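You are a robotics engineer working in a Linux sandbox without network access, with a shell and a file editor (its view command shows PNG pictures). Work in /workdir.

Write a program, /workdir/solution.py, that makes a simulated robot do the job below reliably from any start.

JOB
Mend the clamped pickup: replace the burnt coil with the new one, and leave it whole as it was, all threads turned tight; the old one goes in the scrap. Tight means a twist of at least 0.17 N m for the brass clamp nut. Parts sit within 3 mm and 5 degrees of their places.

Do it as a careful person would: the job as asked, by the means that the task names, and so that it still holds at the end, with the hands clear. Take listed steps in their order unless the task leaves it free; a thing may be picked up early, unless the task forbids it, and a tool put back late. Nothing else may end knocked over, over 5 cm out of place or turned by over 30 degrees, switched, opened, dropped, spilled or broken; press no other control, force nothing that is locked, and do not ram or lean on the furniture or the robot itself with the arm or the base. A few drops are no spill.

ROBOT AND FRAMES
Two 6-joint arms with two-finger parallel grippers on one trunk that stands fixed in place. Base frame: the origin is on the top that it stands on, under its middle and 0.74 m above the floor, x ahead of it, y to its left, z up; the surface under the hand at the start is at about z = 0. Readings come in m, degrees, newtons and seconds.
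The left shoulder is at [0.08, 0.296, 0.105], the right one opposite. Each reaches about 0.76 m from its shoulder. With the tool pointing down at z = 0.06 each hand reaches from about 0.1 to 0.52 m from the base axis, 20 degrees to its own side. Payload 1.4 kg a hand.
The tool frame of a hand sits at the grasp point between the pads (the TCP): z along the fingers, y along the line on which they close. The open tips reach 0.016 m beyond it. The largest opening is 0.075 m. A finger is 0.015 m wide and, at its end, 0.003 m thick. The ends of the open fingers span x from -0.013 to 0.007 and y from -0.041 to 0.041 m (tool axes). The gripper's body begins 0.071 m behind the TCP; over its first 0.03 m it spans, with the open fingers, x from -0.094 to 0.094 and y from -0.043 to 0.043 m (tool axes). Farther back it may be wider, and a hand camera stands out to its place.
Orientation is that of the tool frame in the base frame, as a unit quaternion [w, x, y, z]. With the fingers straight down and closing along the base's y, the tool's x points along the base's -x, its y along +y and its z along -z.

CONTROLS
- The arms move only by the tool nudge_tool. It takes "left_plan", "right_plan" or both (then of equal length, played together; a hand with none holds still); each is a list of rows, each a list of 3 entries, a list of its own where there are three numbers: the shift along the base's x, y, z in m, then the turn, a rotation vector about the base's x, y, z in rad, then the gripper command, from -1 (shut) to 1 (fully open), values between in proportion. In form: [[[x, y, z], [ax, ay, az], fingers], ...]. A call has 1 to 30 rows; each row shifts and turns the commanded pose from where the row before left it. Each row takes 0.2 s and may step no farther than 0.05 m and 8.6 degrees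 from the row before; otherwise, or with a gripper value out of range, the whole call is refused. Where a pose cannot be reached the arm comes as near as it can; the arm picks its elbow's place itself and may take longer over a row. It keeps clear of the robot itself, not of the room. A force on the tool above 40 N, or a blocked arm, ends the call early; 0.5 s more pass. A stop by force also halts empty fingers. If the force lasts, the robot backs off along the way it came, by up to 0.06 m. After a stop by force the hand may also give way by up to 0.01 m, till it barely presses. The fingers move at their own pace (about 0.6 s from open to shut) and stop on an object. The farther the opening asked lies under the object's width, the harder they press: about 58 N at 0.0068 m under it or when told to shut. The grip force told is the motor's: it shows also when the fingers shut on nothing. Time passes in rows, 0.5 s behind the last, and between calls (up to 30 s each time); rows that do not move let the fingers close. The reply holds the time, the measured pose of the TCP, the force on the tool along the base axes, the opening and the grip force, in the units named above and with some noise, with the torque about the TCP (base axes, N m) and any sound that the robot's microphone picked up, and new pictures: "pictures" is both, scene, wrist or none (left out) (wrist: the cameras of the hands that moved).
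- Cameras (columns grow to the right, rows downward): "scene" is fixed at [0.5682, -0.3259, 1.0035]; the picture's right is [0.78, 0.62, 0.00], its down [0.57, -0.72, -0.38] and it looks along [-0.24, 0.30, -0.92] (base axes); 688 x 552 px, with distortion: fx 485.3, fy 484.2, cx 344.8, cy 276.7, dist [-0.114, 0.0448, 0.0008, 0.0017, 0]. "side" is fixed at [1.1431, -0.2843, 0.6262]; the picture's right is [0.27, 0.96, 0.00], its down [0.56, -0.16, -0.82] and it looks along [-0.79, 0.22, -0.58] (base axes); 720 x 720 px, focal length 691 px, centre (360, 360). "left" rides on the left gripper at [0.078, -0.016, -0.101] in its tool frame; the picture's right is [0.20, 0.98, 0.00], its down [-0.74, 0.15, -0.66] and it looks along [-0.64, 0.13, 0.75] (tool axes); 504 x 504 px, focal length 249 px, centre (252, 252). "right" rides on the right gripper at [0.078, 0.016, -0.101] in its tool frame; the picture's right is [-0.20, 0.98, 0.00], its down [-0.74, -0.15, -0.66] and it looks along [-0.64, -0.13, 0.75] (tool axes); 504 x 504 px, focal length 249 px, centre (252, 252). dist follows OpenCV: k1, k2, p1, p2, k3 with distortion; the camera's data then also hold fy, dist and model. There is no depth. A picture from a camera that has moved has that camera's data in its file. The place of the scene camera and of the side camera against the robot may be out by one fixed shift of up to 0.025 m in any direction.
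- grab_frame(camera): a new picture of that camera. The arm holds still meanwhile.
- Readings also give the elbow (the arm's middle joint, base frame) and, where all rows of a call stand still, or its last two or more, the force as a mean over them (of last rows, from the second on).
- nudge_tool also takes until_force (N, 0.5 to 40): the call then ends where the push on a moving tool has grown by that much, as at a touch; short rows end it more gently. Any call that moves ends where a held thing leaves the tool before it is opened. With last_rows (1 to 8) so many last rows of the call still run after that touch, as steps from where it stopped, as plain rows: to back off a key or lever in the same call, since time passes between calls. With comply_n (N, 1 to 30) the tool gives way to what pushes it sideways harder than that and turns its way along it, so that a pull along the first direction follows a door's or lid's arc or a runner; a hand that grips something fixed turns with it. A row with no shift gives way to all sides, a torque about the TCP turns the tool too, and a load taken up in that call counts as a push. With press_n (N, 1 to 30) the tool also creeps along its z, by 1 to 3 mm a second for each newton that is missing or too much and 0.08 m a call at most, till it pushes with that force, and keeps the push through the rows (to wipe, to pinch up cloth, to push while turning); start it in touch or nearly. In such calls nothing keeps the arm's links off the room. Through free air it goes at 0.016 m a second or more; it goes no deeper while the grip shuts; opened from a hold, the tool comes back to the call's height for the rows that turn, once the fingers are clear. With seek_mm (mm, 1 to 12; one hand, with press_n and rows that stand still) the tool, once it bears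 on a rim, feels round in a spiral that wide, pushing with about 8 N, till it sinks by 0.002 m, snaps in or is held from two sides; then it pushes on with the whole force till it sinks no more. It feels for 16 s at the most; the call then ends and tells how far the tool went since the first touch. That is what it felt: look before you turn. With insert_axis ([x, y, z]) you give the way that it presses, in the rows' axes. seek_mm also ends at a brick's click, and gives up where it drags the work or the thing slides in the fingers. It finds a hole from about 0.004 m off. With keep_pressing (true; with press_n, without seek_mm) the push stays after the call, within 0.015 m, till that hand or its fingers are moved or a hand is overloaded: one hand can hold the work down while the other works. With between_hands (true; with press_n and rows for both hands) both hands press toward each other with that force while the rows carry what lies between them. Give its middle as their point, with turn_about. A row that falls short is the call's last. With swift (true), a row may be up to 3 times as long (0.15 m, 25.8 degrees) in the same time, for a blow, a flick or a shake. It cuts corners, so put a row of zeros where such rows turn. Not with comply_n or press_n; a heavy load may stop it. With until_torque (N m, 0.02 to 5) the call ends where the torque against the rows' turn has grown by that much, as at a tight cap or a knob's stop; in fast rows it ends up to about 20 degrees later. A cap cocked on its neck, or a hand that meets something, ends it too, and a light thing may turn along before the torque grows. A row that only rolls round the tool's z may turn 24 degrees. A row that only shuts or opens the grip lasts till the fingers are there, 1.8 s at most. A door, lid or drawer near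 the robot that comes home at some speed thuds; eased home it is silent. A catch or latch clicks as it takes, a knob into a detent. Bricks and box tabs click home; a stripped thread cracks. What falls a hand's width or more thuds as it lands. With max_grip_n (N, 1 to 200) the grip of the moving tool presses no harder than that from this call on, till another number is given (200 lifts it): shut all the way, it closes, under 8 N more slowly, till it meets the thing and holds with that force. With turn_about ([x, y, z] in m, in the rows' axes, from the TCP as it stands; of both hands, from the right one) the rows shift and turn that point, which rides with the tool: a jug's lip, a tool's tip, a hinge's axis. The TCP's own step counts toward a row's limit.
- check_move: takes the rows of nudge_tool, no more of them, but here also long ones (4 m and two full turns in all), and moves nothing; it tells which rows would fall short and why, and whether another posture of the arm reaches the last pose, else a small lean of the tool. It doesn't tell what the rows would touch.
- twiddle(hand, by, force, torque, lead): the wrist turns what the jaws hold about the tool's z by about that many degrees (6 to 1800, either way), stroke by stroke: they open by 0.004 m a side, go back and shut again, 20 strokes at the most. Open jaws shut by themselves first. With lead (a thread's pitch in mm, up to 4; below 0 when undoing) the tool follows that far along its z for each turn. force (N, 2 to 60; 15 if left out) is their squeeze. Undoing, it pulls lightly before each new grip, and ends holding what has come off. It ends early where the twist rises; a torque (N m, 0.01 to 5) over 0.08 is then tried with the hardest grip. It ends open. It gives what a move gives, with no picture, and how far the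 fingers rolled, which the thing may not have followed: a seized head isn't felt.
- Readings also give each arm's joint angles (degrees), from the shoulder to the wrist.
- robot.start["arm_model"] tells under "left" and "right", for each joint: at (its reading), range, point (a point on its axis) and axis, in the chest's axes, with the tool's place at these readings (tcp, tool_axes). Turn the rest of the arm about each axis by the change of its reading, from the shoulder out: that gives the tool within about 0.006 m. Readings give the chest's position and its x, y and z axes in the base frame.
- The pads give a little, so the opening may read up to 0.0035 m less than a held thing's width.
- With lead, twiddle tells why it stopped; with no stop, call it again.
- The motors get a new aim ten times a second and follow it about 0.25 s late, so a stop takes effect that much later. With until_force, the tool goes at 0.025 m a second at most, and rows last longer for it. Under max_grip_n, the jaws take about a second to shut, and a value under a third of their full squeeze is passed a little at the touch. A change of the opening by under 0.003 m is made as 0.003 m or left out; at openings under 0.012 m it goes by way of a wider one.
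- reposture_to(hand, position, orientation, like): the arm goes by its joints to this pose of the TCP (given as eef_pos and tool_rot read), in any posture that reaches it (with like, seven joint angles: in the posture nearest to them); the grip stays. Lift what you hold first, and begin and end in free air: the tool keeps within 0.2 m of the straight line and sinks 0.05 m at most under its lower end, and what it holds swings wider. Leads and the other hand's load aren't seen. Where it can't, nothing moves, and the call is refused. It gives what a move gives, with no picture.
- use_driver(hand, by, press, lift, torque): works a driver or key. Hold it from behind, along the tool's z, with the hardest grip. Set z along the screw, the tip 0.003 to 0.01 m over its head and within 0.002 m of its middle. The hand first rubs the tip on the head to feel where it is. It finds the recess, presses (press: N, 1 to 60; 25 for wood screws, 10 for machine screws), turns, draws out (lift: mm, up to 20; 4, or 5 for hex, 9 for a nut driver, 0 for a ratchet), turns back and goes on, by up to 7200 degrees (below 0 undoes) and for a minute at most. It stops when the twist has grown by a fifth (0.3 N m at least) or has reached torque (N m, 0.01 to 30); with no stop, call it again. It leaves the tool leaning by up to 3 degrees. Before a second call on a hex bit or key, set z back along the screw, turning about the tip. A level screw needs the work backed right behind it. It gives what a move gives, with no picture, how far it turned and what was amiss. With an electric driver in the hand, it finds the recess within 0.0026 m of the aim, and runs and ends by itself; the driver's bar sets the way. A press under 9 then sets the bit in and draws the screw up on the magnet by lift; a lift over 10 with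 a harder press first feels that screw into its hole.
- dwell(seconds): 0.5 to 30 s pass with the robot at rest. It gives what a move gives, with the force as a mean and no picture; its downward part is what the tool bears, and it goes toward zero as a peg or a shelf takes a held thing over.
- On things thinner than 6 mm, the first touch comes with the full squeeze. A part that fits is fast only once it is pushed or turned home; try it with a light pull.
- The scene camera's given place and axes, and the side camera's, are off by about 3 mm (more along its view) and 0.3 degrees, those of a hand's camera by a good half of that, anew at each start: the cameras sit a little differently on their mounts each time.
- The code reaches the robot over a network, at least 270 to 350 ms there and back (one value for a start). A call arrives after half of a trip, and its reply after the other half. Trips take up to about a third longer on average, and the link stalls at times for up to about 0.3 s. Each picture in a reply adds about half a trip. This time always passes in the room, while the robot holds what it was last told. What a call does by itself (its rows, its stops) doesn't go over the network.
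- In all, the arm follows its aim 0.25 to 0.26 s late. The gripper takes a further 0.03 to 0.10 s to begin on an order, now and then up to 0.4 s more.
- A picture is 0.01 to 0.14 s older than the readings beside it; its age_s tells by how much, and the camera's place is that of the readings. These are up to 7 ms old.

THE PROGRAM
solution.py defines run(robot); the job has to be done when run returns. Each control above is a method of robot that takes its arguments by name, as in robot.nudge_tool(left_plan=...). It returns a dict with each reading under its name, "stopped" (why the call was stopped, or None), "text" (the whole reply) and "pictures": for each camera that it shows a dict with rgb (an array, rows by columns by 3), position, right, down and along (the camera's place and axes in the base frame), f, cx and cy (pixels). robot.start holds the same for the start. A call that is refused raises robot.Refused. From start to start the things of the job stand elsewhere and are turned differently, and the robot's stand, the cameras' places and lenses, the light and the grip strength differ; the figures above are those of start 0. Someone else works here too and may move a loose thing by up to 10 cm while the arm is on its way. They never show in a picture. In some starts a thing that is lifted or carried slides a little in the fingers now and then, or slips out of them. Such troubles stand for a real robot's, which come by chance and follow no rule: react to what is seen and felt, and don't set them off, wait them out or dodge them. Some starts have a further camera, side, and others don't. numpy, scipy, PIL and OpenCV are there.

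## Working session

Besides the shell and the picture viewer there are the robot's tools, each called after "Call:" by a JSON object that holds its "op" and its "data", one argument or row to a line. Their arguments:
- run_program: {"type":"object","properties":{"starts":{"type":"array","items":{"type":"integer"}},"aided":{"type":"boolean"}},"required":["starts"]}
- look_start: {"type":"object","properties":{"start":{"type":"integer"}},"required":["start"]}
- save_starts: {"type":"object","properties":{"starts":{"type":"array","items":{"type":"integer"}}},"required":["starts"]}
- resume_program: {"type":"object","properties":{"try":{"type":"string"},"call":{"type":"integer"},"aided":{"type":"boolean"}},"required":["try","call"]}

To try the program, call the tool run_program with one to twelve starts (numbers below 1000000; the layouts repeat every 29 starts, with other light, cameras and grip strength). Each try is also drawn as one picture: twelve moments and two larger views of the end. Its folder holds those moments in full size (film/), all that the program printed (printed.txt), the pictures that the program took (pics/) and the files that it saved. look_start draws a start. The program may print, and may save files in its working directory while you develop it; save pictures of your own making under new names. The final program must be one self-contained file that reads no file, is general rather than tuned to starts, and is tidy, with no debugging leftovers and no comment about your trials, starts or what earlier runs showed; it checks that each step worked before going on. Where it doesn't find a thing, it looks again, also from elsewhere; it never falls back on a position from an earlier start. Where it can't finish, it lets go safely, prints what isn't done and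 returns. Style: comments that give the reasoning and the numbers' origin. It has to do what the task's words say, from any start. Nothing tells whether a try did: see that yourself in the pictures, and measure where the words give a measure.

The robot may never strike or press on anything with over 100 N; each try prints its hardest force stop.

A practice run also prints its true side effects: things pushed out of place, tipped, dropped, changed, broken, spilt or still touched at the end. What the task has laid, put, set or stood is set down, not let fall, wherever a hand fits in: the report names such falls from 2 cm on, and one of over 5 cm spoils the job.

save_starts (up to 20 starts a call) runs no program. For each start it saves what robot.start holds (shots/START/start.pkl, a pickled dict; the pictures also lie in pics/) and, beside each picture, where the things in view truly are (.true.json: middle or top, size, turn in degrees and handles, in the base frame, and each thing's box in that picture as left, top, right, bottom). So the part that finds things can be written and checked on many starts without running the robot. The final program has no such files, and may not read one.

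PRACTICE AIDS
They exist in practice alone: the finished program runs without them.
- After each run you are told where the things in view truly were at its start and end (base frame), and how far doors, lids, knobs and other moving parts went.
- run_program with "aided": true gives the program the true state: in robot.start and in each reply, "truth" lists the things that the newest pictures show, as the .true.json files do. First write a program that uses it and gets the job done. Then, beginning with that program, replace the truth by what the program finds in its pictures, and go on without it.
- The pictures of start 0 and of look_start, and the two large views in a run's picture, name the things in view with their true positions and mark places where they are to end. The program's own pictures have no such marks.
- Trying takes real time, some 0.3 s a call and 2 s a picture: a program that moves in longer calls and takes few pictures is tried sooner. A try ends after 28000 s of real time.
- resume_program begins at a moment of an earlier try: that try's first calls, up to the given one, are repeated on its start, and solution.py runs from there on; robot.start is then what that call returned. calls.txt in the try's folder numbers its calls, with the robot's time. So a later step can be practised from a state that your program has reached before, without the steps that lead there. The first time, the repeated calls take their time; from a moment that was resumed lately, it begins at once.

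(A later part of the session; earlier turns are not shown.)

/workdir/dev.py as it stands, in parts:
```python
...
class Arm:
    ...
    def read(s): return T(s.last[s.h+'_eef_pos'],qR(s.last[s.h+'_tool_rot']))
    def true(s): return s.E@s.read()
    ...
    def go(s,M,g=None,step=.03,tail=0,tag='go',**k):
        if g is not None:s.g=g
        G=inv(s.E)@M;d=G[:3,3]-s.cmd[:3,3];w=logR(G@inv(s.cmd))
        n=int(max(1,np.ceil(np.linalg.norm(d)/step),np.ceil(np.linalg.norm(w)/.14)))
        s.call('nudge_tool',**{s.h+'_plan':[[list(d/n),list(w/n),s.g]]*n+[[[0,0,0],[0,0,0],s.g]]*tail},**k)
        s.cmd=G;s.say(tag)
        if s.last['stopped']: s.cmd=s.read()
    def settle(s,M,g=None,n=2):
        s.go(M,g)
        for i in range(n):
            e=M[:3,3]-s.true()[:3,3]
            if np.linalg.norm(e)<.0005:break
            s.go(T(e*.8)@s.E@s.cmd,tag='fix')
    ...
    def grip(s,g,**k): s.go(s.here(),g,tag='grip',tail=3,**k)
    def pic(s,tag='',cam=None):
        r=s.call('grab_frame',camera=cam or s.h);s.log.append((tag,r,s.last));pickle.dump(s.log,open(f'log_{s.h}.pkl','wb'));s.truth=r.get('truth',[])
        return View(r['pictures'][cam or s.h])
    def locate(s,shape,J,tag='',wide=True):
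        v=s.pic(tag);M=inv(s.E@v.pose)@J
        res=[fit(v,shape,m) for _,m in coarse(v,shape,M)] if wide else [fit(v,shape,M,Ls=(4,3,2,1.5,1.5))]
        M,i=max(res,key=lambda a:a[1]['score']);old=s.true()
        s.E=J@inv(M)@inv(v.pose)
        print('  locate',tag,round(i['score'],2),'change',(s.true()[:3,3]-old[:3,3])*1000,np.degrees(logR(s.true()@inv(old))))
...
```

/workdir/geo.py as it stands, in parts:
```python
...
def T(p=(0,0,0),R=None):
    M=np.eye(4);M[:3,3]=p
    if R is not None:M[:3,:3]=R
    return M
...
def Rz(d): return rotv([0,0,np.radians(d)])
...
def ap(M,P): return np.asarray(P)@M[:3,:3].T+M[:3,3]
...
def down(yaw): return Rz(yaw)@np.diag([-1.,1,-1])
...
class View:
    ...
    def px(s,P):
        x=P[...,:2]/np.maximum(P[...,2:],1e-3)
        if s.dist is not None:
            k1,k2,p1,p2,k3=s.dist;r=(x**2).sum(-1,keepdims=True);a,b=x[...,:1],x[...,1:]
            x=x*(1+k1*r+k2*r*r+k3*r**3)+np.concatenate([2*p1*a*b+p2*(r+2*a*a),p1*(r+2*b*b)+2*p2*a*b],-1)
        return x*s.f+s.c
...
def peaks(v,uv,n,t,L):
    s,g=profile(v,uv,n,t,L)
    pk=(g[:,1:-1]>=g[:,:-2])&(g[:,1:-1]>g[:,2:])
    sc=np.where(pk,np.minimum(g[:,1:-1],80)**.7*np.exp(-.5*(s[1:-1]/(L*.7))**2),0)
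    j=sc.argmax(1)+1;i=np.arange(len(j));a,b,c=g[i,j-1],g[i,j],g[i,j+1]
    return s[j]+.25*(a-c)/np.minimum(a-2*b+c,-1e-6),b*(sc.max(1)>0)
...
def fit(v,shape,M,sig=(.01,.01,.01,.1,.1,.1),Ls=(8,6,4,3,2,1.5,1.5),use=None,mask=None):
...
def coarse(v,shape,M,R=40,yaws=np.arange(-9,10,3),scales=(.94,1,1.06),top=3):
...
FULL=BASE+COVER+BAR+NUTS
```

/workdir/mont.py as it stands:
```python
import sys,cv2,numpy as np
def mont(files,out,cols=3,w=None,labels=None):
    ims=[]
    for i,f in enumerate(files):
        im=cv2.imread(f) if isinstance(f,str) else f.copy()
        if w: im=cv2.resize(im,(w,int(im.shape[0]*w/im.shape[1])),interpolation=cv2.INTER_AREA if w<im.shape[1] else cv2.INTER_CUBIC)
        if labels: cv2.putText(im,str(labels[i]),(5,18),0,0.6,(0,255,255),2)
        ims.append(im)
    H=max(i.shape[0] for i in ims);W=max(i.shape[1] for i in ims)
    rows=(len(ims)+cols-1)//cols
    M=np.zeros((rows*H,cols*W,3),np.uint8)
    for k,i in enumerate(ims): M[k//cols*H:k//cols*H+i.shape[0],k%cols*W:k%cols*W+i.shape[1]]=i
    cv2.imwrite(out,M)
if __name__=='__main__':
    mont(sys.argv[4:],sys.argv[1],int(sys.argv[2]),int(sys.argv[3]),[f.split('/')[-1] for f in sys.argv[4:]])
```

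```bash
cd /workdir; cat > show.py <<'E'
import pickle,sys,cv2,glob
from mont import mont
def load(run):
    L=[]
    for f in sorted(glob.glob(f'runs/{run}/log_*.pkl')): L+=pickle.load(open(f,'rb'))
    return L
def img(l): return list(l[1]['pictures'].values())[0]['rgb'][...,::-1]
if __name__=='__main__':
    L=load(sys.argv[1])
    if len(sys.argv)==2: print([(i,l[0]) for i,l in enumerate(L)]);sys.exit()
    x0,y0,x1,y1,z,c=map(float,sys.argv[2].split(','));I=list(map(int,sys.argv[3:]))
    mont([cv2.resize(img(L[i])[int(y0):int(y1),int(x0):int(x1)],None,fx=z,fy=z,interpolation=cv2.INTER_CUBIC) for i in I],'v/a.png',int(c),None,[f'{i} {L[i][0]}' for i in I])
E
python3 show.py 009_start2
```

```text
[(0, ''), (1, 'nut held'), (2, 'nut down'), (3, 'nut lies'), (4, 'nonuts'), (5, 'nonuts'), (6, 'nonuts'), (7, 'nonuts'), (8, 'bar over'), (9, 'bar at'), (10, 'bar gripped'), (11, 'bar up'), (12, 'bar up'), (13, 'bar up'), (14, 'bar high'), (15, 'bar held'), (16, 'bar down'), (17, 'bar lies'), (18, 'nobar'), (19, 'nobar'), (20, 'nobar'), (21, 'nobar'), (22, 'cover over'), (23, 'cover at'), (24, 'cover gripped'), (25, 'cover up'), (26, 'cover up'), (27, 'cover up'), (28, 'cover high'), (29, 'cover held'), (30, 'cover down'), (31, 'cover lies'), (32, 'nocover'), (33, 'nocover'), (34, 'nocover'), (35, 'nocover'), (36, 'burnt over'), (37, 'burnt at'), (38, 'burnt gripped'), (39, 'burnt up'), (40, 'burnt up'), (41, 'burnt up'), (42, 'burnt high'), (43, 'burnt held'), (44, 'burnt down'), (45, 'burnt lies'), (46, 'nocoil'), (47, 'nocoil'), (48, 'nocoil'), (49, 'nocoil'), (50, 'new'), (51, 'new'), (52, 'new'), (53, 'new')]
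```

```bash
cd /workdir; python3 show.py 009_start2 110,0,390,290,2.3,3 19 21 33 35 47 49
```

```text
(no output)
```

View /workdir/v/a.png

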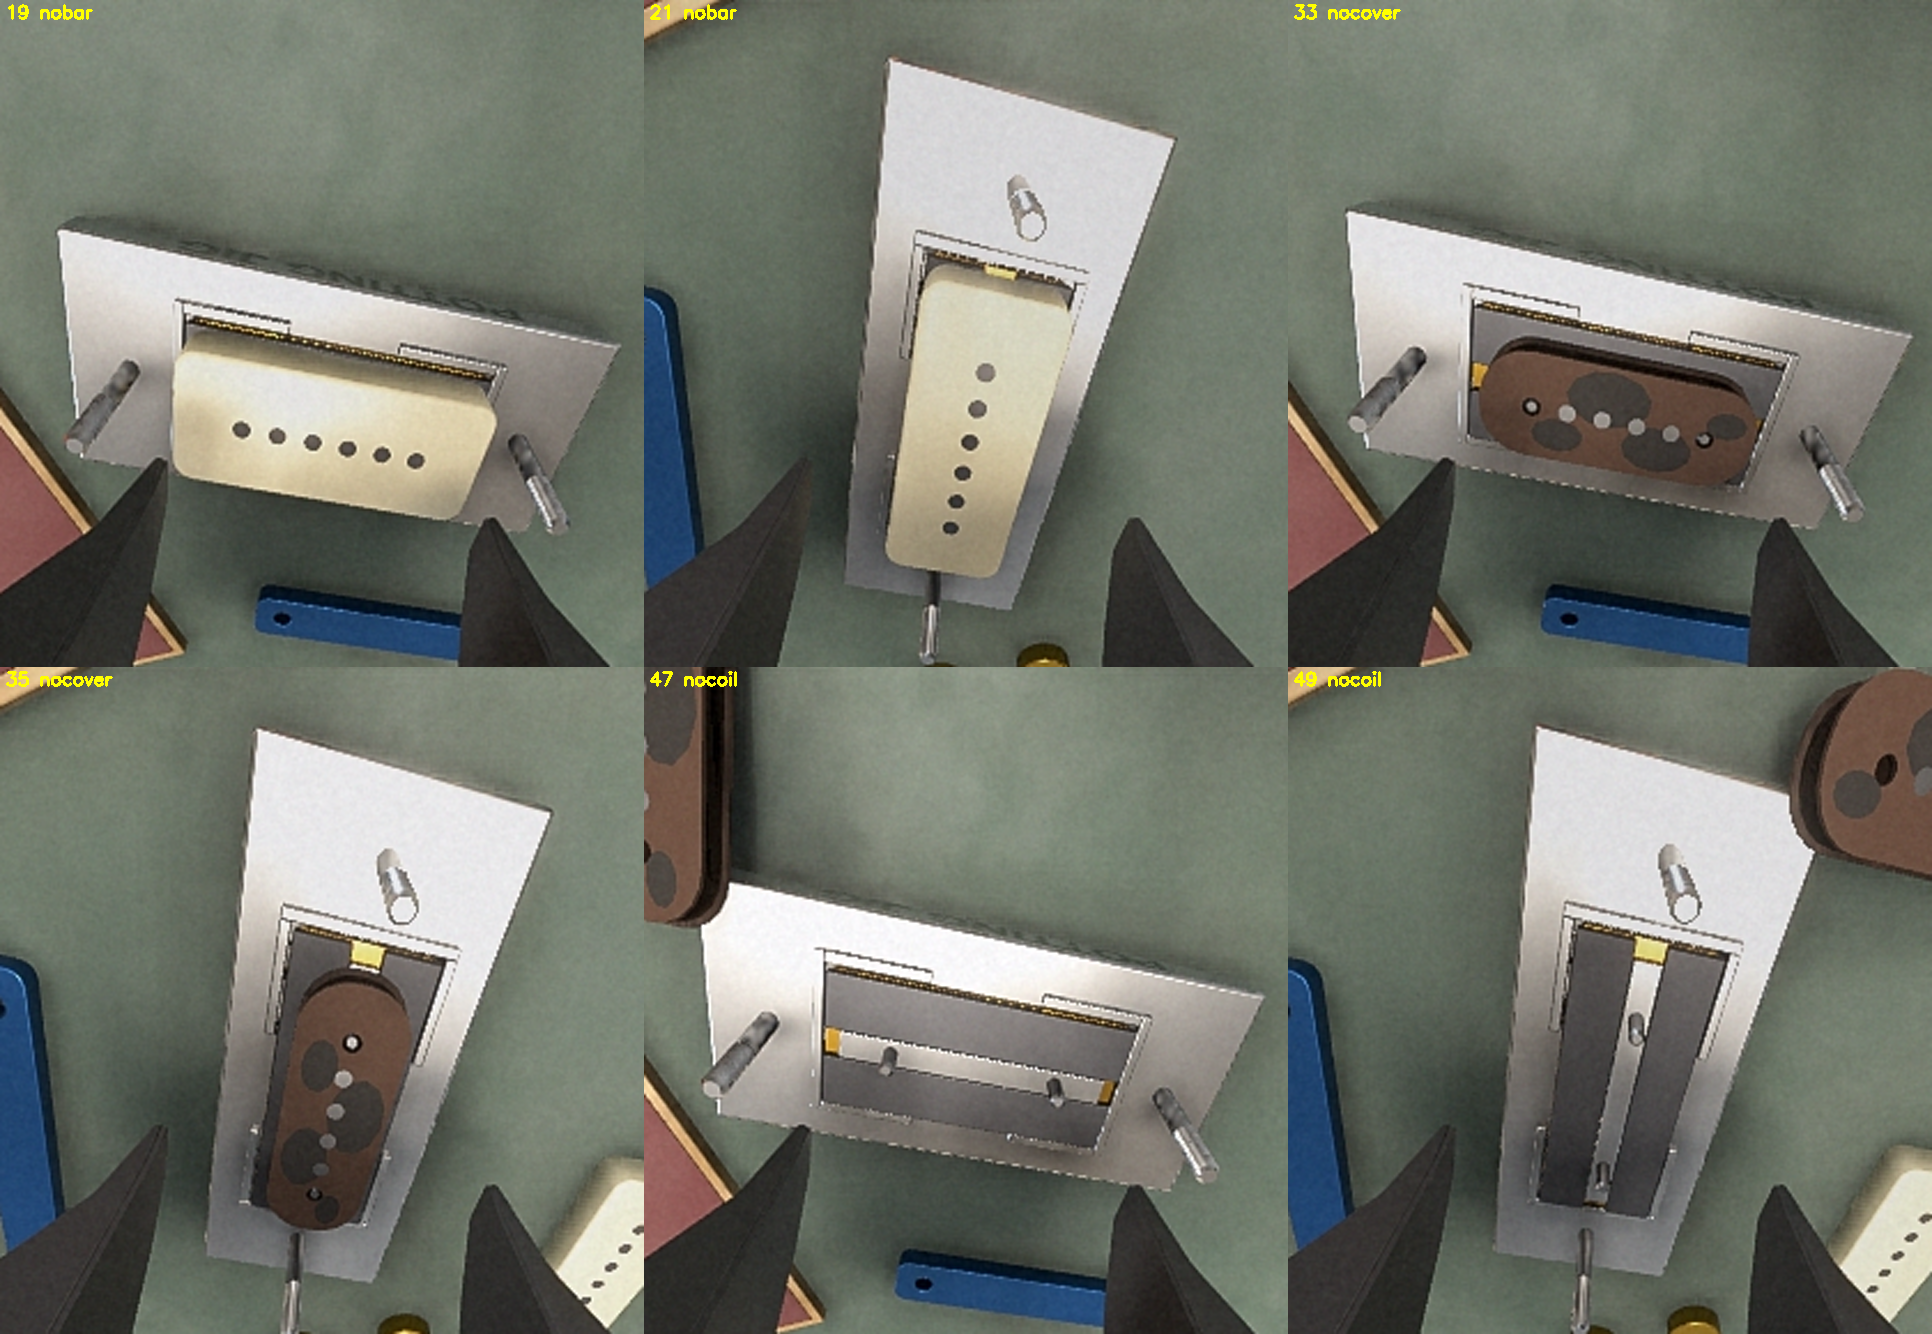

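```bash
cd /workdir; python3 show.py 009_start2 130,0,370,330,2,4 1 10 12 24 27 38 40 51
```

```text
(no output)
```

View /workdir/v/a.png

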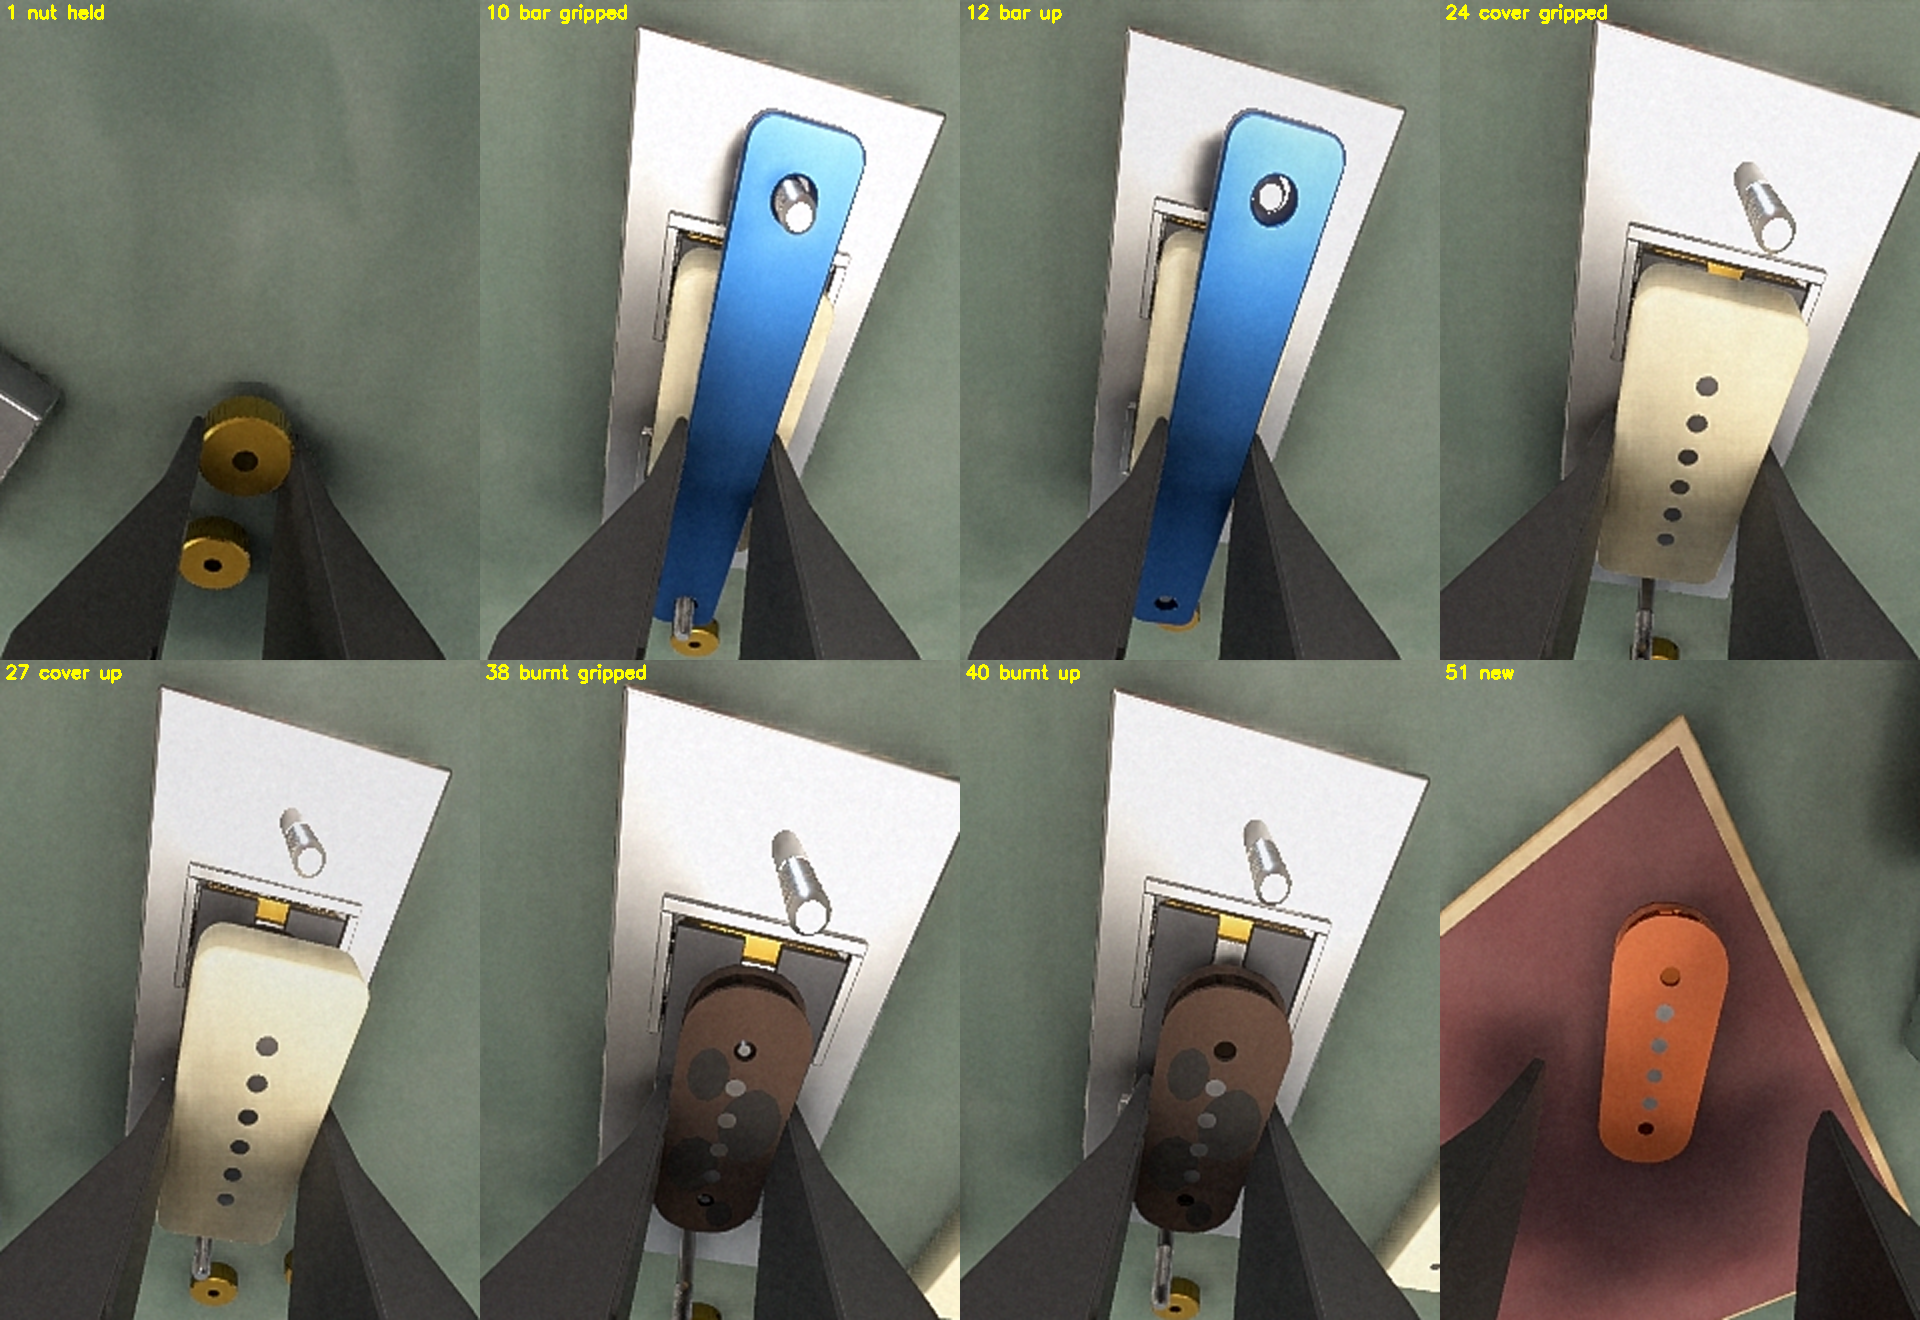

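```bash
cd /workdir; cat > solution.py <<'E'
import sys;sys.path.insert(0,'/workdir')
from dev import *
import io,contextlib
def run(robot):
    a=Arm(robot,'left');J=T([.302,.216,0],Rz(-119))
    N=ap(J,[-.062,0,0]);y=40
    with contextlib.redirect_stdout(io.StringIO()):
        a.go(T(N+[0,0,.1],down(y)));a.locate(FULL,J)
        a.settle(T(N+[0,0,.0715],down(y)),g=0);a.locate(FULL,J)
        a.settle(T(N+[0,0,.0715],down(y)));a.grip(-1,max_grip_n=200)
    def turn(d):
        nonlocal y;y+=d
        with contextlib.redirect_stdout(io.StringIO()):
            a.go(T(N+[0,0,.0715],down(y)),tail=4);a.pic()
        l=a.last;t=a.true()
        nut=min([t for t in a.truth if 'nut' in t['name']],key=lambda t:np.linalg.norm(t['centre'][:2]-N[:2]))
        jig=[t for t in a.truth if 'jig' in t['name']][0]
        print(y,round(np.degrees(np.arctan2(-t[1,0],-t[0,0])),1),nut['yaw'],jig['yaw'],'Mz',l['left_wrist_torque'][2],'F',l['left_mean force'][:2],l['left_gripper_width'],l['stopped'] or '',[x for x in l['text'].split('\n') if not x.startswith(('left','right','time_s','chest'))] or '')
    for i in range(12): turn(4)
    for i in range(40): turn(-4)
E
```

```text
(no output)
```

Call:
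{"op": "run_program", "data": {
  "starts": [2],
  "aided": true
}}

```text
start 2: the program crashed; ended at 135 s after 114 calls; force stops 0; side effects: pk bar is still touched; pk nut0 is still touched; picture: runs/010_start2/film.png
truly, at the start (base frame, m): potting jig middle [0.302, 0.216, 0.033], turned -119.0 degrees; magnet plate middle [0.302, 0.216, 0.028], turned -119.0 degrees; new coil middle [0.243, 0.061, 0.016], turned 139.0 degrees; cream pickup cover middle [0.302, 0.216, 0.034], turned -119.0 degrees; blue clamp bar middle [0.302, 0.216, 0.048], turned -119.0 degrees; brass clamp nut middle [0.332, 0.27, 0.059], turned -119.0 degrees; brass clamp nut middle [0.272, 0.162, 0.059], turned -119.0 degrees; scrap top [0.369, -0.284, 0.004], turned -115.0 degrees; scrap tray middle [0.369, -0.284, 0.013], turned -115.0 degrees; pickup leaflet middle [0.609, 0.078, 0.133], turned -85.0 degrees; coil board middle [0.294, -0.022, 0.005], turned -89.0 degrees; blue cloth middle [0.366, 0.643, 0.019], its own corners [[0.316, 0.63, 0.001], [0.378, 0.555, 0.001], [0.385, 0.576, 0.063], [0.406, 0.781, 0.001]], 24% lying open
truly, at the end (base frame, m): potting jig middle [0.303, 0.217, 0.033], turned -118.0 degrees; magnet plate middle [0.303, 0.217, 0.028], turned -118.0 degrees; new coil middle [0.243, 0.061, 0.016], turned 139.0 degrees; cream pickup cover middle [0.303, 0.217, 0.034], turned -118.0 degrees; blue clamp bar middle [0.303, 0.217, 0.048], turned -118.0 degrees; brass clamp nut middle [0.332, 0.271, 0.059], turned -148.0 degrees; brass clamp nut middle [0.273, 0.162, 0.059], turned -118.0 degrees; scrap top [0.369, -0.284, 0.004], turned -115.0 degrees; scrap tray middle [0.369, -0.284, 0.013], turned -115.0 degrees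; coil board middle [0.294, -0.022, 0.005], turned -89.0 degrees; pickup leaflet middle [0.609, 0.078, 0.133], turned -85.0 degrees; blue cloth middle [0.366, 0.643, 0.019], its own corners [[0.316, 0.63, 0.001], [0.378, 0.555, 0.001], [0.385, 0.576, 0.063], [0.406, 0.781, 0.001]], 24% lying open
9.4 -108.0 -119.0 Mz 0.1 F [1.65, -1.08] 0.0223  
44 45.0 -112.0 -119.0 Mz 0.1 F [1.32, -0.36] 0.0223  
40 41.2 -116.0 -119.0 Mz 0.15 F [-1.37, 0.05] 0.0223  
36 37.4 -119.0 -119.0 Mz 0.19 F [-0.13, 0.39] 0.0223  
32 33.2 -124.0 -119.0 Mz 0.15 F [-2.74, 0.04] 0.0223  
28 29.6 -127.0 -119.0 Mz 0.2 F [-2.71, 0.23] 0.0223  
24 26.0 -130.0 -119.0 Mz 0.25 F [-2.58, 0.65] 0.0223  
20 22.1 -134.0 -119.0 Mz 0.31 F [-2.5, -0.05] 0.0223  
16 18.5 -137.0 -119.0 Mz 0.3 F [1.1, 0.67] 0.0223  
12 15.0 -141.0 -119.0 Mz 0.41 F [-2.03, -1.47] 0.0223  
8 11.6 -144.0 -119.0 Mz 0.53 F [1.95, 0.19] 0.0223  
4 7.7 -147.0 -119.0 Mz 0.56 F [-2.43, 0.69] 0.0225  
0 4.0 -150.0 -119.0 Mz 0.59 F [-2.62, 0.4] 0.0225  
-4 0.4 -152.0 -119.0 Mz 0.69 F [2.75, 0.93] 0.0228  
-8 -4.3 -153.0 -119.0 Mz 0.51 F [-1.78, -0.51] 0.0232  
-12 -8.8 -153.0 -119.0 Mz 0.52 F [-0.68, 0.24] 0.0235  
-16 -12.8 -153.0 -119.0 Mz 0.47 F [3.39, -1.37] 0.0237  
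-20 -17.3 -154.0 -119.0 Mz 0.38 F [-1.6, 0.21] 0.0237  
-24 -21.7 -154.0 -119.0 Mz 0.27 F [0.32, 0.12] 0.0237  
-28 -26.3 -154.0 -119.0 Mz 0.2 F [1.18, -0.42] 0.0237  
-32 -30.8 -154.0 -119.0 Mz 0.12 F [2.01, -1.38] 0.0232  
-36 -35.4 -154.0 -119.0 Mz 0.01 F [2.87, -1.74] 0.0228  
-40 -39.3 -154.0 -119.0 Mz 0.07 F [3.01, -2.0] 0.0223  
-44 -41.6 -154.0 -119.0 Mz 0.31 F [3.11, -1.0] 0.0221  
-48 -44.1 -154.0 -120.0 Mz 0.54 F [3.87, -1.19] 0.0223  
-52 -47.6 -155.0 -120.0 Mz 0.69 F [3.76, -1.59] 0.0225  
-56 -51.9 -155.0 -120.0 Mz 0.61 F [3.3, -3.05] 0.023  
-60 -56.3 -155.0 -120.0 Mz 0.51 F [0.26, -1.85] 0.0232  
-64 -60.9 -156.0 -120.0 Mz 0.46 F [2.97, -2.95] 0.0235  
-68 -65.8 -156.0 -120.0 Mz 0.29 F [2.84, -3.85] 0.0235  
Traceback (most recent call last):
  File "solution.py", line 20, in run
    for i in range(40): turn(-4)
                        ~~~~^^^^
  File "solution.py", line 18, in turn
    print(y,round(np.degrees(np.arctan2(-t[1,0],-t[0,0])),1),nut['yaw'],jig['yaw'],'Mz',l['left_wrist_torque'][2],'F',l['left_mean force'][:2],l['left_gripper_width'],l['stopped'] or '',[x for x in l['text'].split('\n') if not x.startswith(('left','right','time_s','chest'))] or '')
                                                                                                                      ~^^^^^^^^^^^^^^^^^^^
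KeyError: 'left_mean force'
```

```bash
cd /workdir; head -14 $(ls -d runs/* | tail -1)/printed.txt
```

```text
44 43.1 -116.0 -119.0 Mz -0.12 F [2.33, -0.66] 0.0223  
48 46.5 -112.0 -119.0 Mz -0.09 F [-0.55, 0.84] 0.0223  
52 51.2 -108.0 -119.0 Mz -0.05 F [2.87, 0.06] 0.0223  
56 55.0 -104.0 -119.0 Mz -0.09 F [2.47, 0.42] 0.0223  
60 59.0 -99.0 -119.0 Mz -0.07 F [1.12, 0.87] 0.0223  
64 63.2 -95.0 -119.0 Mz -0.09 F [1.65, 1.06] 0.0223  
68 67.2 -91.0 -119.0 Mz -0.11 F [-0.09, 0.49] 0.0223  
72 71.1 -87.0 -119.0 Mz -0.07 F [2.22, 0.79] 0.0223  
76 75.5 -83.0 -119.0 Mz -0.06 F [1.88, 0.39] 0.0223  
80 79.1 -79.0 -119.0 Mz -0.06 F [2.53, 0.56] 0.0223  
84 83.1 -75.0 -119.0 Mz -0.08 F [2.35, 0.53] 0.0223  
88 87.6 -70.0 -119.0 Mz -0.07 F [3.07, 1.03] 0.0223  
84 84.6 -73.0 -119.0 Mz 0.09 F [-0.69, -0.24] 0.0223  
80 81.2 -76.0 -119.0 Mz 0.04 F [1.48, -0.13] 0.0223  
```

```bash
cd /workdir; mkdir -p src; cat > src/b_geometry.py <<'E'
# ---------------------------------------------------------------- frames
# Poses are 4 x 4 matrices, lengths are in metres, and angles are in degrees unless
# they belong to a rotation vector.

inv, norm = np.linalg.inv, np.linalg.norm
UP = np.array([0.0, 0.0, 1.0])


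def rotation(vector):
    return Rotation.from_rotvec(vector).as_matrix()


def rotation_vector(matrix):
    return Rotation.from_matrix(matrix[:3, :3]).as_rotvec()


def frame(place=(0, 0, 0), axes=None):
    pose = np.eye(4)
    pose[:3, 3] = place
    if axes is not None:
        pose[:3, :3] = axes
    return pose


def level(x=0.0, y=0.0, z=0.0, yaw=0.0):
    return frame((x, y, z), rotation(UP * np.radians(yaw)))


def lifted(pose, height):
    return level(z=height) @ pose


def moved(pose, points):
    return np.asarray(points) @ pose[:3, :3].T + pose[:3, 3]


def twist(six):
    return frame(six[:3], rotation(six[3:]))


def untwist(pose):
    return np.r_[pose[:3, 3], rotation_vector(pose)]


def yaw_of(pose):
    return np.degrees(np.arctan2(pose[1, 0], pose[0, 0]))


def tilt_of(pose):
    return np.degrees(np.arccos(np.clip(pose[2, 2], -1, 1)))


def wrapped(angle, period=360):
    return (angle + period / 2) % period - period / 2


def between(start, end, share):
    turn = rotation(rotation_vector(end @ inv(start)) * share)
    return frame(start[:3, 3] + share * (end[:3, 3] - start[:3, 3]), turn @ start[:3, :3])


# ---------------------------------------------------------------- shapes

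class Block:
    """An upright prism with a rounded rectangle for its outline; a flat mark if it has no height.

    `edges` names the edges that show well in pictures: (t)op rim, (b)ottom rim, (s)ides.
    """

    def __init__(self, length, width, corner, bottom, top, x=0.0, y=0.0, fillet=0.0, edges="tb"):
        self.bottom, self.top, self.fillet, self.edges = bottom, top, fillet, edges
        self.centre, self.size = np.array([x, y]), np.array([length, width])
        half = self.size / 2 - corner
        points, normals = [], []
        for quarter, signs in enumerate(((1, 1), (-1, 1), (-1, -1), (1, -1))):
            count = max(3, round(corner / 0.001)) if corner else 0
            for angle in (quarter + (np.arange(count) + 0.5) / max(count, 1)) * np.pi / 2:
                normals.append(np.array([np.cos(angle), np.sin(angle)]))
                points.append(half * signs + corner * normals[-1])
            normal = np.array(((0, 1), (-1, 0), (0, -1), (1, 0))[quarter], float)
            side = 2 * half[quarter % 2]
            count = round(side / 0.002)
            for along in (np.arange(count) + 0.5) / max(count, 1) * side:
                normals.append(normal)
                points.append(half * signs + corner * normal + along * np.array([-normal[1], normal[0]]))
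        self.points = np.c_[np.array(points) + self.centre, np.zeros(len(points))]
        self.normals = np.c_[np.array(normals), np.zeros(len(points))]
        angles = np.arange(16) * np.pi / 8
        around = np.c_[np.cos(angles), np.sin(angles)]
        self.planes = np.r_[np.c_[around, np.zeros(16)], [UP, -UP]]
        self.offsets = np.r_[abs(around) @ half + corner + around @ self.centre, top, -bottom]

    def outline(self, eye):
        """Points on the edges that face the eye, and the edges' directions there."""
        facing = np.sum((eye - self.points) * self.normals, axis=1) > 0
        tangents = np.cross(UP, self.normals)
        points, directions = [np.zeros((0, 3))], [np.zeros((0, 3))]
        if "t" in self.edges:
            # A rounded rim shows where the ray grazes it, or half way round on the near side.
            core = self.points + self.top * UP - self.fillet * (self.normals + UP)
            out = np.where(facing[:, None], self.normals + UP, np.cross(tangents, eye - core))
            points.append(core + self.fillet * out / norm(out, axis=1, keepdims=True))
            directions.append(tangents)
        if "b" in self.edges:
            points.append(self.points[facing] + self.bottom * UP)
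            directions.append(-tangents[facing])
        if "s" in self.edges:
            radius, away = self.size[0] / 2, eye[:2] - self.centre
            heights = np.arange(self.bottom + 0.002, self.top - 0.001, 0.002)
            for sign in (-1, 1) if norm(away) > 2 * radius else ():
                angle = np.arctan2(away[1], away[0]) + sign * np.arccos(radius / norm(away))
                flank = self.centre + radius * np.array([np.cos(angle), np.sin(angle)])
                points.append(np.c_[np.tile(flank, (len(heights), 1)), heights])
                directions.append(np.tile(-sign * UP, (len(heights), 1)))
        return np.vstack(points), np.vstack(directions)

    def hides(self, eye, points, margin):
        """Which of the points lie behind this block, grown by `margin`."""
        if self.top == self.bottom:
            return np.zeros(len(points), bool)
        slope = (points - eye) @ self.planes.T
        reach = (self.offsets + margin - self.planes @ eye) / np.where(slope == 0, 1e-12, slope)
        return np.where(slope < 0, reach, 0).max(axis=1) < np.where(slope >= 0, reach, 1).min(axis=1)


def disc(diameter, bottom, top=None, x=0.0, edges="t", fillet=0.0):
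    return Block(diameter, diameter, diameter / 2, bottom, bottom if top is None else top, x, 0.0, fillet, edges)


def outline_of(shape, pose, others=()):
    """Edge points of a shape that a camera sees; `pose` and the others' poses are in its frame."""
    eye = inv(pose)[:3, 3]
    pieces = [block.outline(eye) for block in shape]
    points, directions = (np.vstack(arrays) for arrays in zip(*pieces))
    owner = np.repeat(np.arange(len(shape)), [len(piece[0]) for piece in pieces])
    hidden = np.zeros(len(points), bool)
    for index, block in enumerate(shape):
        hidden |= block.hides(eye, points, -0.0005) & (owner != index)
    for other, place in others:
        for block in other:
            hidden |= block.hides(inv(place)[:3, 3], moved(inv(place) @ pose, points), 0.0005)
    return points[~hidden], directions[~hidden], owner[~hidden]
E
cat > ba.py <<'E'
import numpy as np,cv2,pickle,sys
from scipy.spatial.transform import Rotation
exec(open('src/b_geometry.py').read())
import geo
from show import load
from mont import mont
P0=dict(bl=160,bw=70,bz=18,sx=62,sd=5,sz=66,nd=24.5,nz=65,nb=53,nf=.5,nh=6,barl=148,barw=22,barc=5,barz=53,barb=43,barf=.5,barh=8,
 cl=88,cw=38,cc=6,cz=43,cb=25,cf=2,cdot=4.5,cp=10,ol=79,ow=30,oz=38,ob=25,oh=4.5,odot=4.5,op=10,px=25,pd=3,pz=37,ml=88,mw=16,my=12,mz=25)
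def shapes(P):
    p={k:v/1000 for k,v in P.items()};globals().update(p)
    B=[Block(bl,bw,0,0,bz,edges='t')]+[disc(sd,bz,sz,s*sx,'ts') for s in(-1,1)]
    mag=[Block(ml,mw,0,bz,mz,y=s*my,edges='t') for s in(-1,1)]
    pins=[disc(pd,mz,pz,s*px,'ts') for s in(-1,1)]
    nuts=sum([[disc(nd,nb,nz,s*sx,'tb',nf),disc(nh,nz,x=s*sx)] for s in(-1,1)],[])
    bar=[Block(barl,barw,barc,barb,barz,fillet=barf)];holes=[disc(barh,barz,x=s*sx) for s in(-1,1)]
    cov=[Block(cl,cw,cc,cb,cz,fillet=cf)]+[disc(cdot,cz,x=(i-2.5)*cp) for i in range(6)]
    coil=[Block(ol,ow,ow/2,ob,oz)]+[disc(odot,oz,x=(i-2.5)*op) for i in range(1,5)]+[disc(oh,oz,x=s*px) for s in(-1,1)]
    return dict(full=B+cov+bar+nuts,nonuts=B+cov+bar+holes,nobar=B+cov,nocover=B+mag+coil,nocoil=B+mag+pins)
data=[]
D=pickle.load(open('cal.pkl','rb'))
for s,(J,h,m,O) in D.items():
    L=load(f'007_start{s}')
    for k,(l,o) in enumerate(zip(L,O)):
        if o['score']>.75 and (o['tag']!='hyst'): data.append(['full',geo.View(l[1]['pictures'][h]),o['M']])
data=data[::2]
J=level(.302,.216,0,-119);S=shapes(P0)
al={'bar over':'nonuts','bar at':'nonuts','cover over':'nobar','cover at':'nobar','burnt over':'nocover','burnt at':'nocover'}
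for l in load('009_start2'):
    t=al.get(l[0],l[0])
    if t in S:
        v=geo.View(l[1]['pictures']['left']);M,i=max([geo.fit(v,geo.BASE,m) for _,m in geo.coarse(v,geo.BASE,inv(v.pose)@J)],key=lambda a:a[1]['score']);data.append([t,v,M])
P=dict(P0);keys=list(P)
sig=np.array([.05 if k in('bl','sx','px') else .15 if k in('bw','barl','barw','cl','cw','ol','ow') else .3 if k in('barz','cz','oz','nz','barb','cb') else 1 for k in keys])
for it,L in enumerate([4,3,3,2,2,1.5,1.5,1.5]):
    S=shapes(P);Sd=[shapes({**P,k:P[k]+1e-4}) for k in keys]
    HH=np.diag(1/sig**2);bb=-np.array([P[k]-P0[k] for k in keys])/sig**2;R=[]
    for d in data:
        t,v,M=d;eye=inv(M)[:3,3]
        for rep in range(2):
            X,Dn,I=outline_of(S[t],M);uv,n,tg=geo.outline(v,M,X,Dn);o,g=geo.peaks(v,uv,n,tg,L)
            Jp=np.stack([((v.px(moved(M@twist(e*1e-5),X))-uv)*n).sum(1)/1e-5 for e in np.eye(6)],1);x=np.zeros(6)
            for k in range(5):
                r=o-Jp@x;w=np.clip((g-8)/30,0,1)/(1+(r/(L*.35))**2)**2*(uv>3).all(1);x=np.linalg.solve(Jp.T@(Jp*w[:,None]),Jp.T@(w*o))
            M0=M;M=M@twist(x)
        d[2]=M;r=o-Jp@x;eye=inv(M0)[:3,3]
        A=np.vstack([b.outline(eye)[0] for b in S[t]]);idx=np.array([np.argmin(norm(A-p,axis=1)) for p in X]);Jg=np.zeros((len(X),len(keys)))
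        for j,s2 in enumerate(Sd):
            A2=np.vstack([b.outline(eye)[0] for b in s2[t]])
            if A2.shape==A.shape: Jg[:,j]=((v.px(moved(M0,A2[idx]))-uv)*n).sum(1)/1e-4
        Jg[abs(Jg)>20]=0;w=w*.2
        Hp=Jp.T@(Jp*w[:,None]);C=Jp.T@(Jg*w[:,None]);HH+=Jg.T@(Jg*w[:,None])-C.T@inv(Hp)@C;bb+=Jg.T@(w*r);R.append(np.median(abs(r)))
    dx=np.linalg.solve(HH,bb)
    for k,a in zip(keys,dx):P[k]+=a
    print(it,np.mean(R))
print({k:round(float(v),2) for k,v in P.items()})
ims=[]
for t in ['nonuts','nobar','nocover','nocoil']:
    _,v,M=[d for d in data if d[0]==t][3];X,Dn,I=outline_of(shapes(P)[t],M);z=4
    im=cv2.resize(v.rgb[...,::-1],None,fx=z,fy=z,interpolation=cv2.INTER_CUBIC);uv=(v.px(moved(M,X))+.5)*z-.5
    for a in uv: cv2.circle(im,tuple(np.round(a*16).astype(int)),14,(0,0,255),-1,cv2.LINE_AA,4)
    ims.append(im[80:1200,780:1280])
mont(ims,'v/a.png',4)
E
time python3 ba.py
```

```text
0 0.46892053584565335
1 0.34308450883423325
2 0.3055214617108205
3 0.26677343337245957
4 0.2621177245709815
5 0.2473061656457388
6 0.24635552702255062
7 0.24569732027840557
{'bl': 160.0, 'bw': 69.22, 'bz': 16.88, 'sx': 62.03, 'sd': 5.01, 'sz': 65.92, 'nd': 24.59, 'nz': 65.42, 'nb': 53.67, 'nf': 0.49, 'nh': 5.87, 'barl': 148.02, 'barw': 21.87, 'barc': 4.83, 'barz': 53.22, 'barb': 43.43, 'barf': 0.7, 'barh': 8.05, 'cl': 88.09, 'cw': 38.31, 'cc': 5.85, 'cz': 42.19, 'cb': 24.75, 'cf': 0.3, 'cdot': 4.74, 'cp': 10.13, 'ol': 79.04, 'ow': 30.1, 'oz': 38.12, 'ob': 24.46, 'oh': 2.96, 'odot': 4.74, 'op': 9.99, 'px': 25.0, 'pd': 3.22, 'pz': 36.96, 'ml': 88.98, 'mw': 15.78, 'my': 11.68, 'mz': 24.71}
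real	0m35.531s
user	1m0.390s
sys	0m0.751s
```

View /workdir/v/a.png

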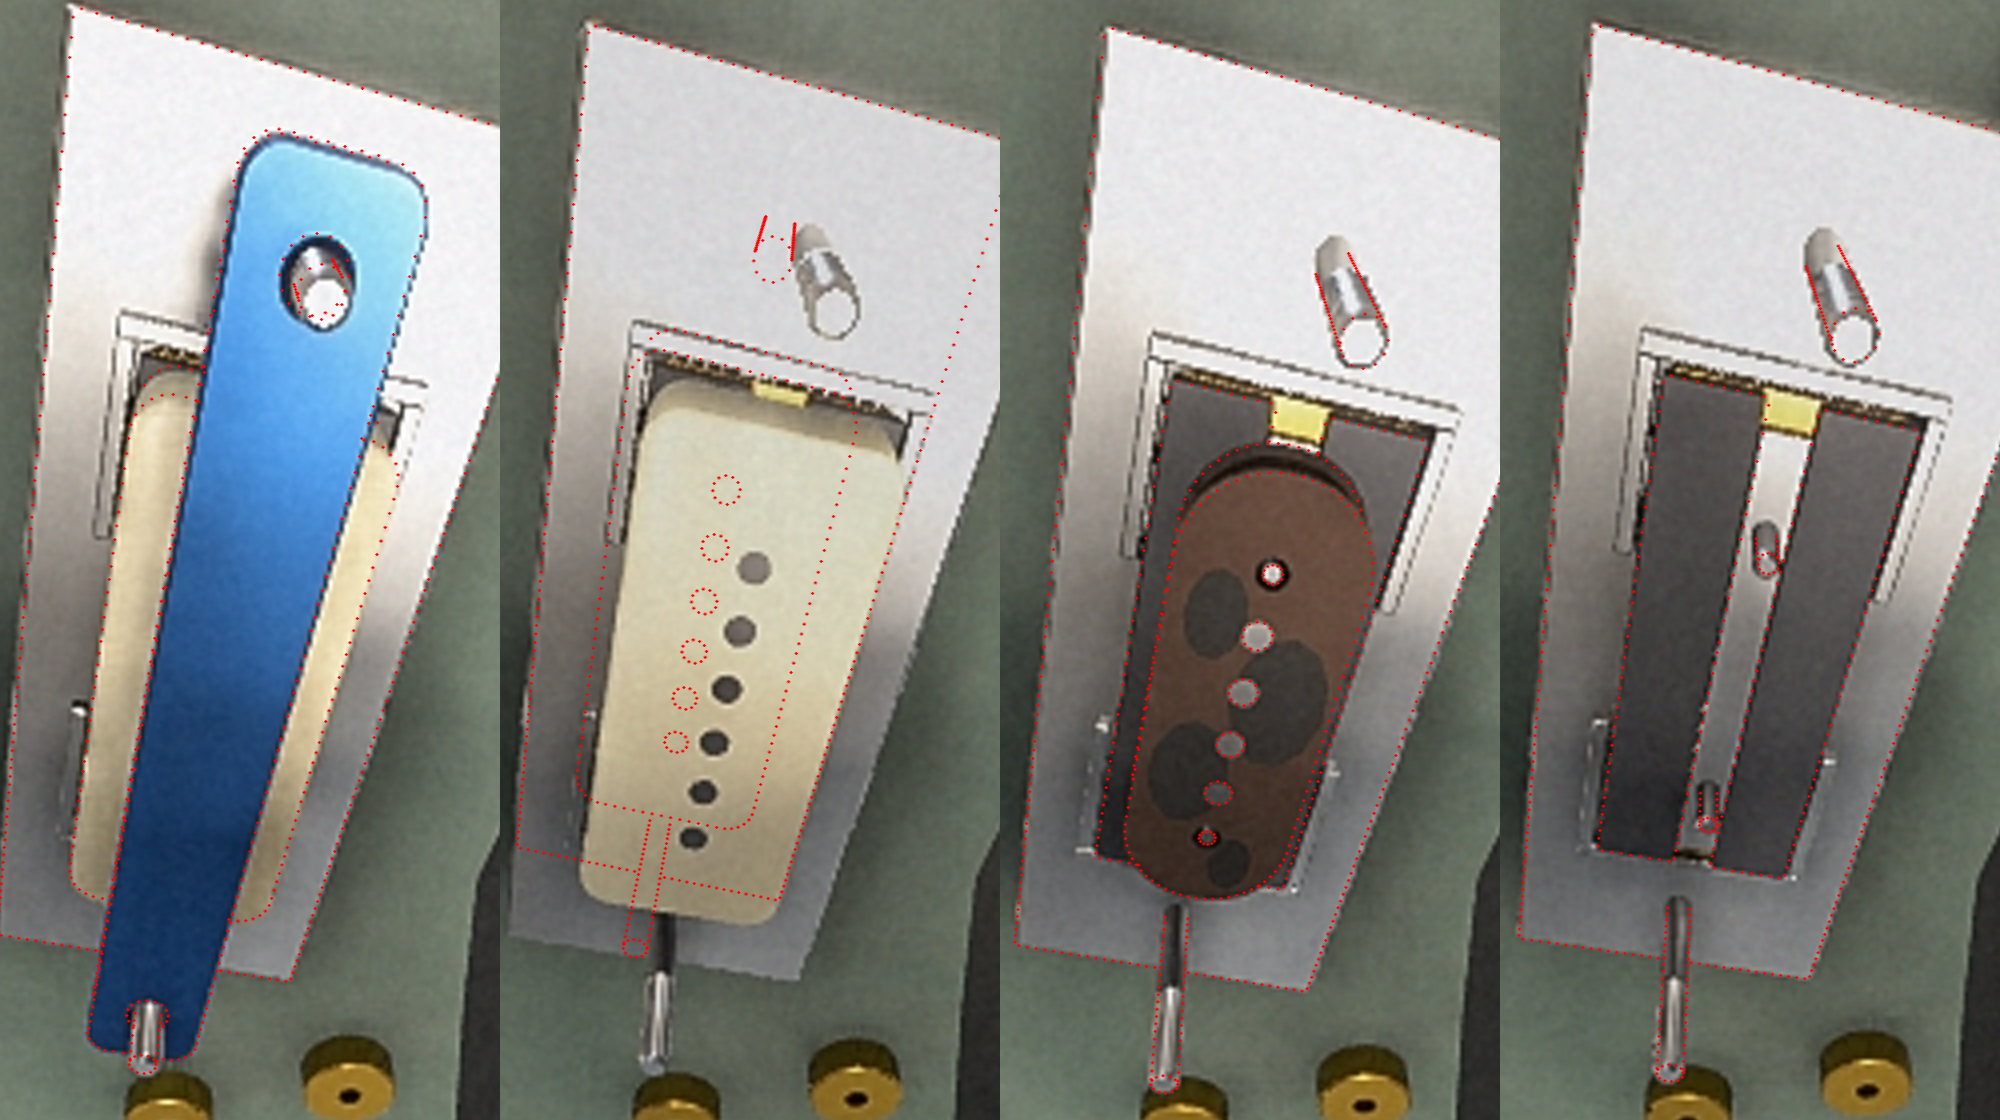

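```bash
cd /workdir; python3 - <<'E'
s=open('ba.py').read()
s=s.replace("M,i=max([geo.fit(v,geo.BASE,m) for _,m in geo.coarse(v,geo.BASE,inv(v.pose)@J)],key=lambda a:a[1]['score'])","G={'nonuts':geo.BASE+geo.COVER+geo.BAR,'nobar':geo.BASE+geo.COVER}.get(t,geo.BASE);M,i=max([geo.fit(v,G,m) for _,m in geo.coarse(v,G,inv(v.pose)@J,R=24)],key=lambda a:a[1]['score'])")
s=s.replace("Block(bl,bw,0,0,bz,edges='t')","Block(bl,bw,0,0,bz,edges='t',fillet=bf)").replace("dict(bl=160,","dict(bf=.5,bl=160,")
s=s.replace(".05 if k in('bl','sx','px')",".01 if k in('sx','px','sz','barl') else .05 if k in('bz',)").replace("k in('bw','barl',","k in(")
s=s.replace("cf=2","cf=1").replace("oh=4.5","oh=4.8").replace("+[disc(oh,oz,x=s*px) for s in(-1,1)]","")
open('ba.py','w').write(s)
E
python3 ba.py | tail -2
cat > fing.py <<'E'
import numpy as np,cv2,pickle
from mont import mont
ims=[]
for h in ['left','right']:
    A=np.array([pickle.load(open(f'shots/{s}/start.pkl','rb'))['pictures'][h]['rgb'] for s in range(40)])
    m=np.median(A,0).astype(np.uint8)[...,::-1];ims.append(m)
L=pickle.load(open('runs/003_start2/log.pkl','rb'))
ims+=[L[i]['pictures']['left']['rgb'][...,::-1] for i in (7,9)]
out=[]
for im in ims:
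    im=(255*(im/255.)**.6).astype(np.uint8)[180:420];im=cv2.resize(im,None,fx=2,fy=2,interpolation=cv2.INTER_CUBIC)
    for x in range(0,504,50): cv2.line(im,(2*x,0),(2*x,8),(0,0,255));cv2.putText(im,str(x),(2*x,20),0,.4,(0,0,255))
    for y in range(200,420,50): cv2.line(im,(0,2*(y-180)),(8,2*(y-180)),(0,0,255));cv2.putText(im,str(y),(10,2*(y-180)),0,.4,(0,0,255))
    out.append(im)
mont(out,'v/a.png',2)
E
python3 fing.py
```

```text
7 0.2266385677684056
{'bf': 0.96, 'bl': 159.11, 'bw': 68.92, 'bz': 17.99, 'sx': 62.0, 'sd': 4.92, 'sz': 66.0, 'nd': 24.42, 'nz': 65.34, 'nb': 53.22, 'nf': 0.61, 'nh': 6.01, 'barl': 148.0, 'barw': 21.8, 'barc': 5.33, 'barz': 53.2, 'barb': 43.61, 'barf': 0.67, 'barh': 7.94, 'cl': 88.02, 'cw': 38.1, 'cc': 6.18, 'cz': 42.36, 'cb': 24.9, 'cf': 0.23, 'cdot': 4.73, 'cp': 10.06, 'ol': 79.06, 'ow': 30.06, 'oz': 38.2, 'ob': 24.73, 'oh': 4.8, 'odot': 4.73, 'op': 9.94, 'px': 25.0, 'pd': 3.52, 'pz': 36.74, 'ml': 88.39, 'mw': 15.65, 'my': 11.57, 'mz': 25.12}
```

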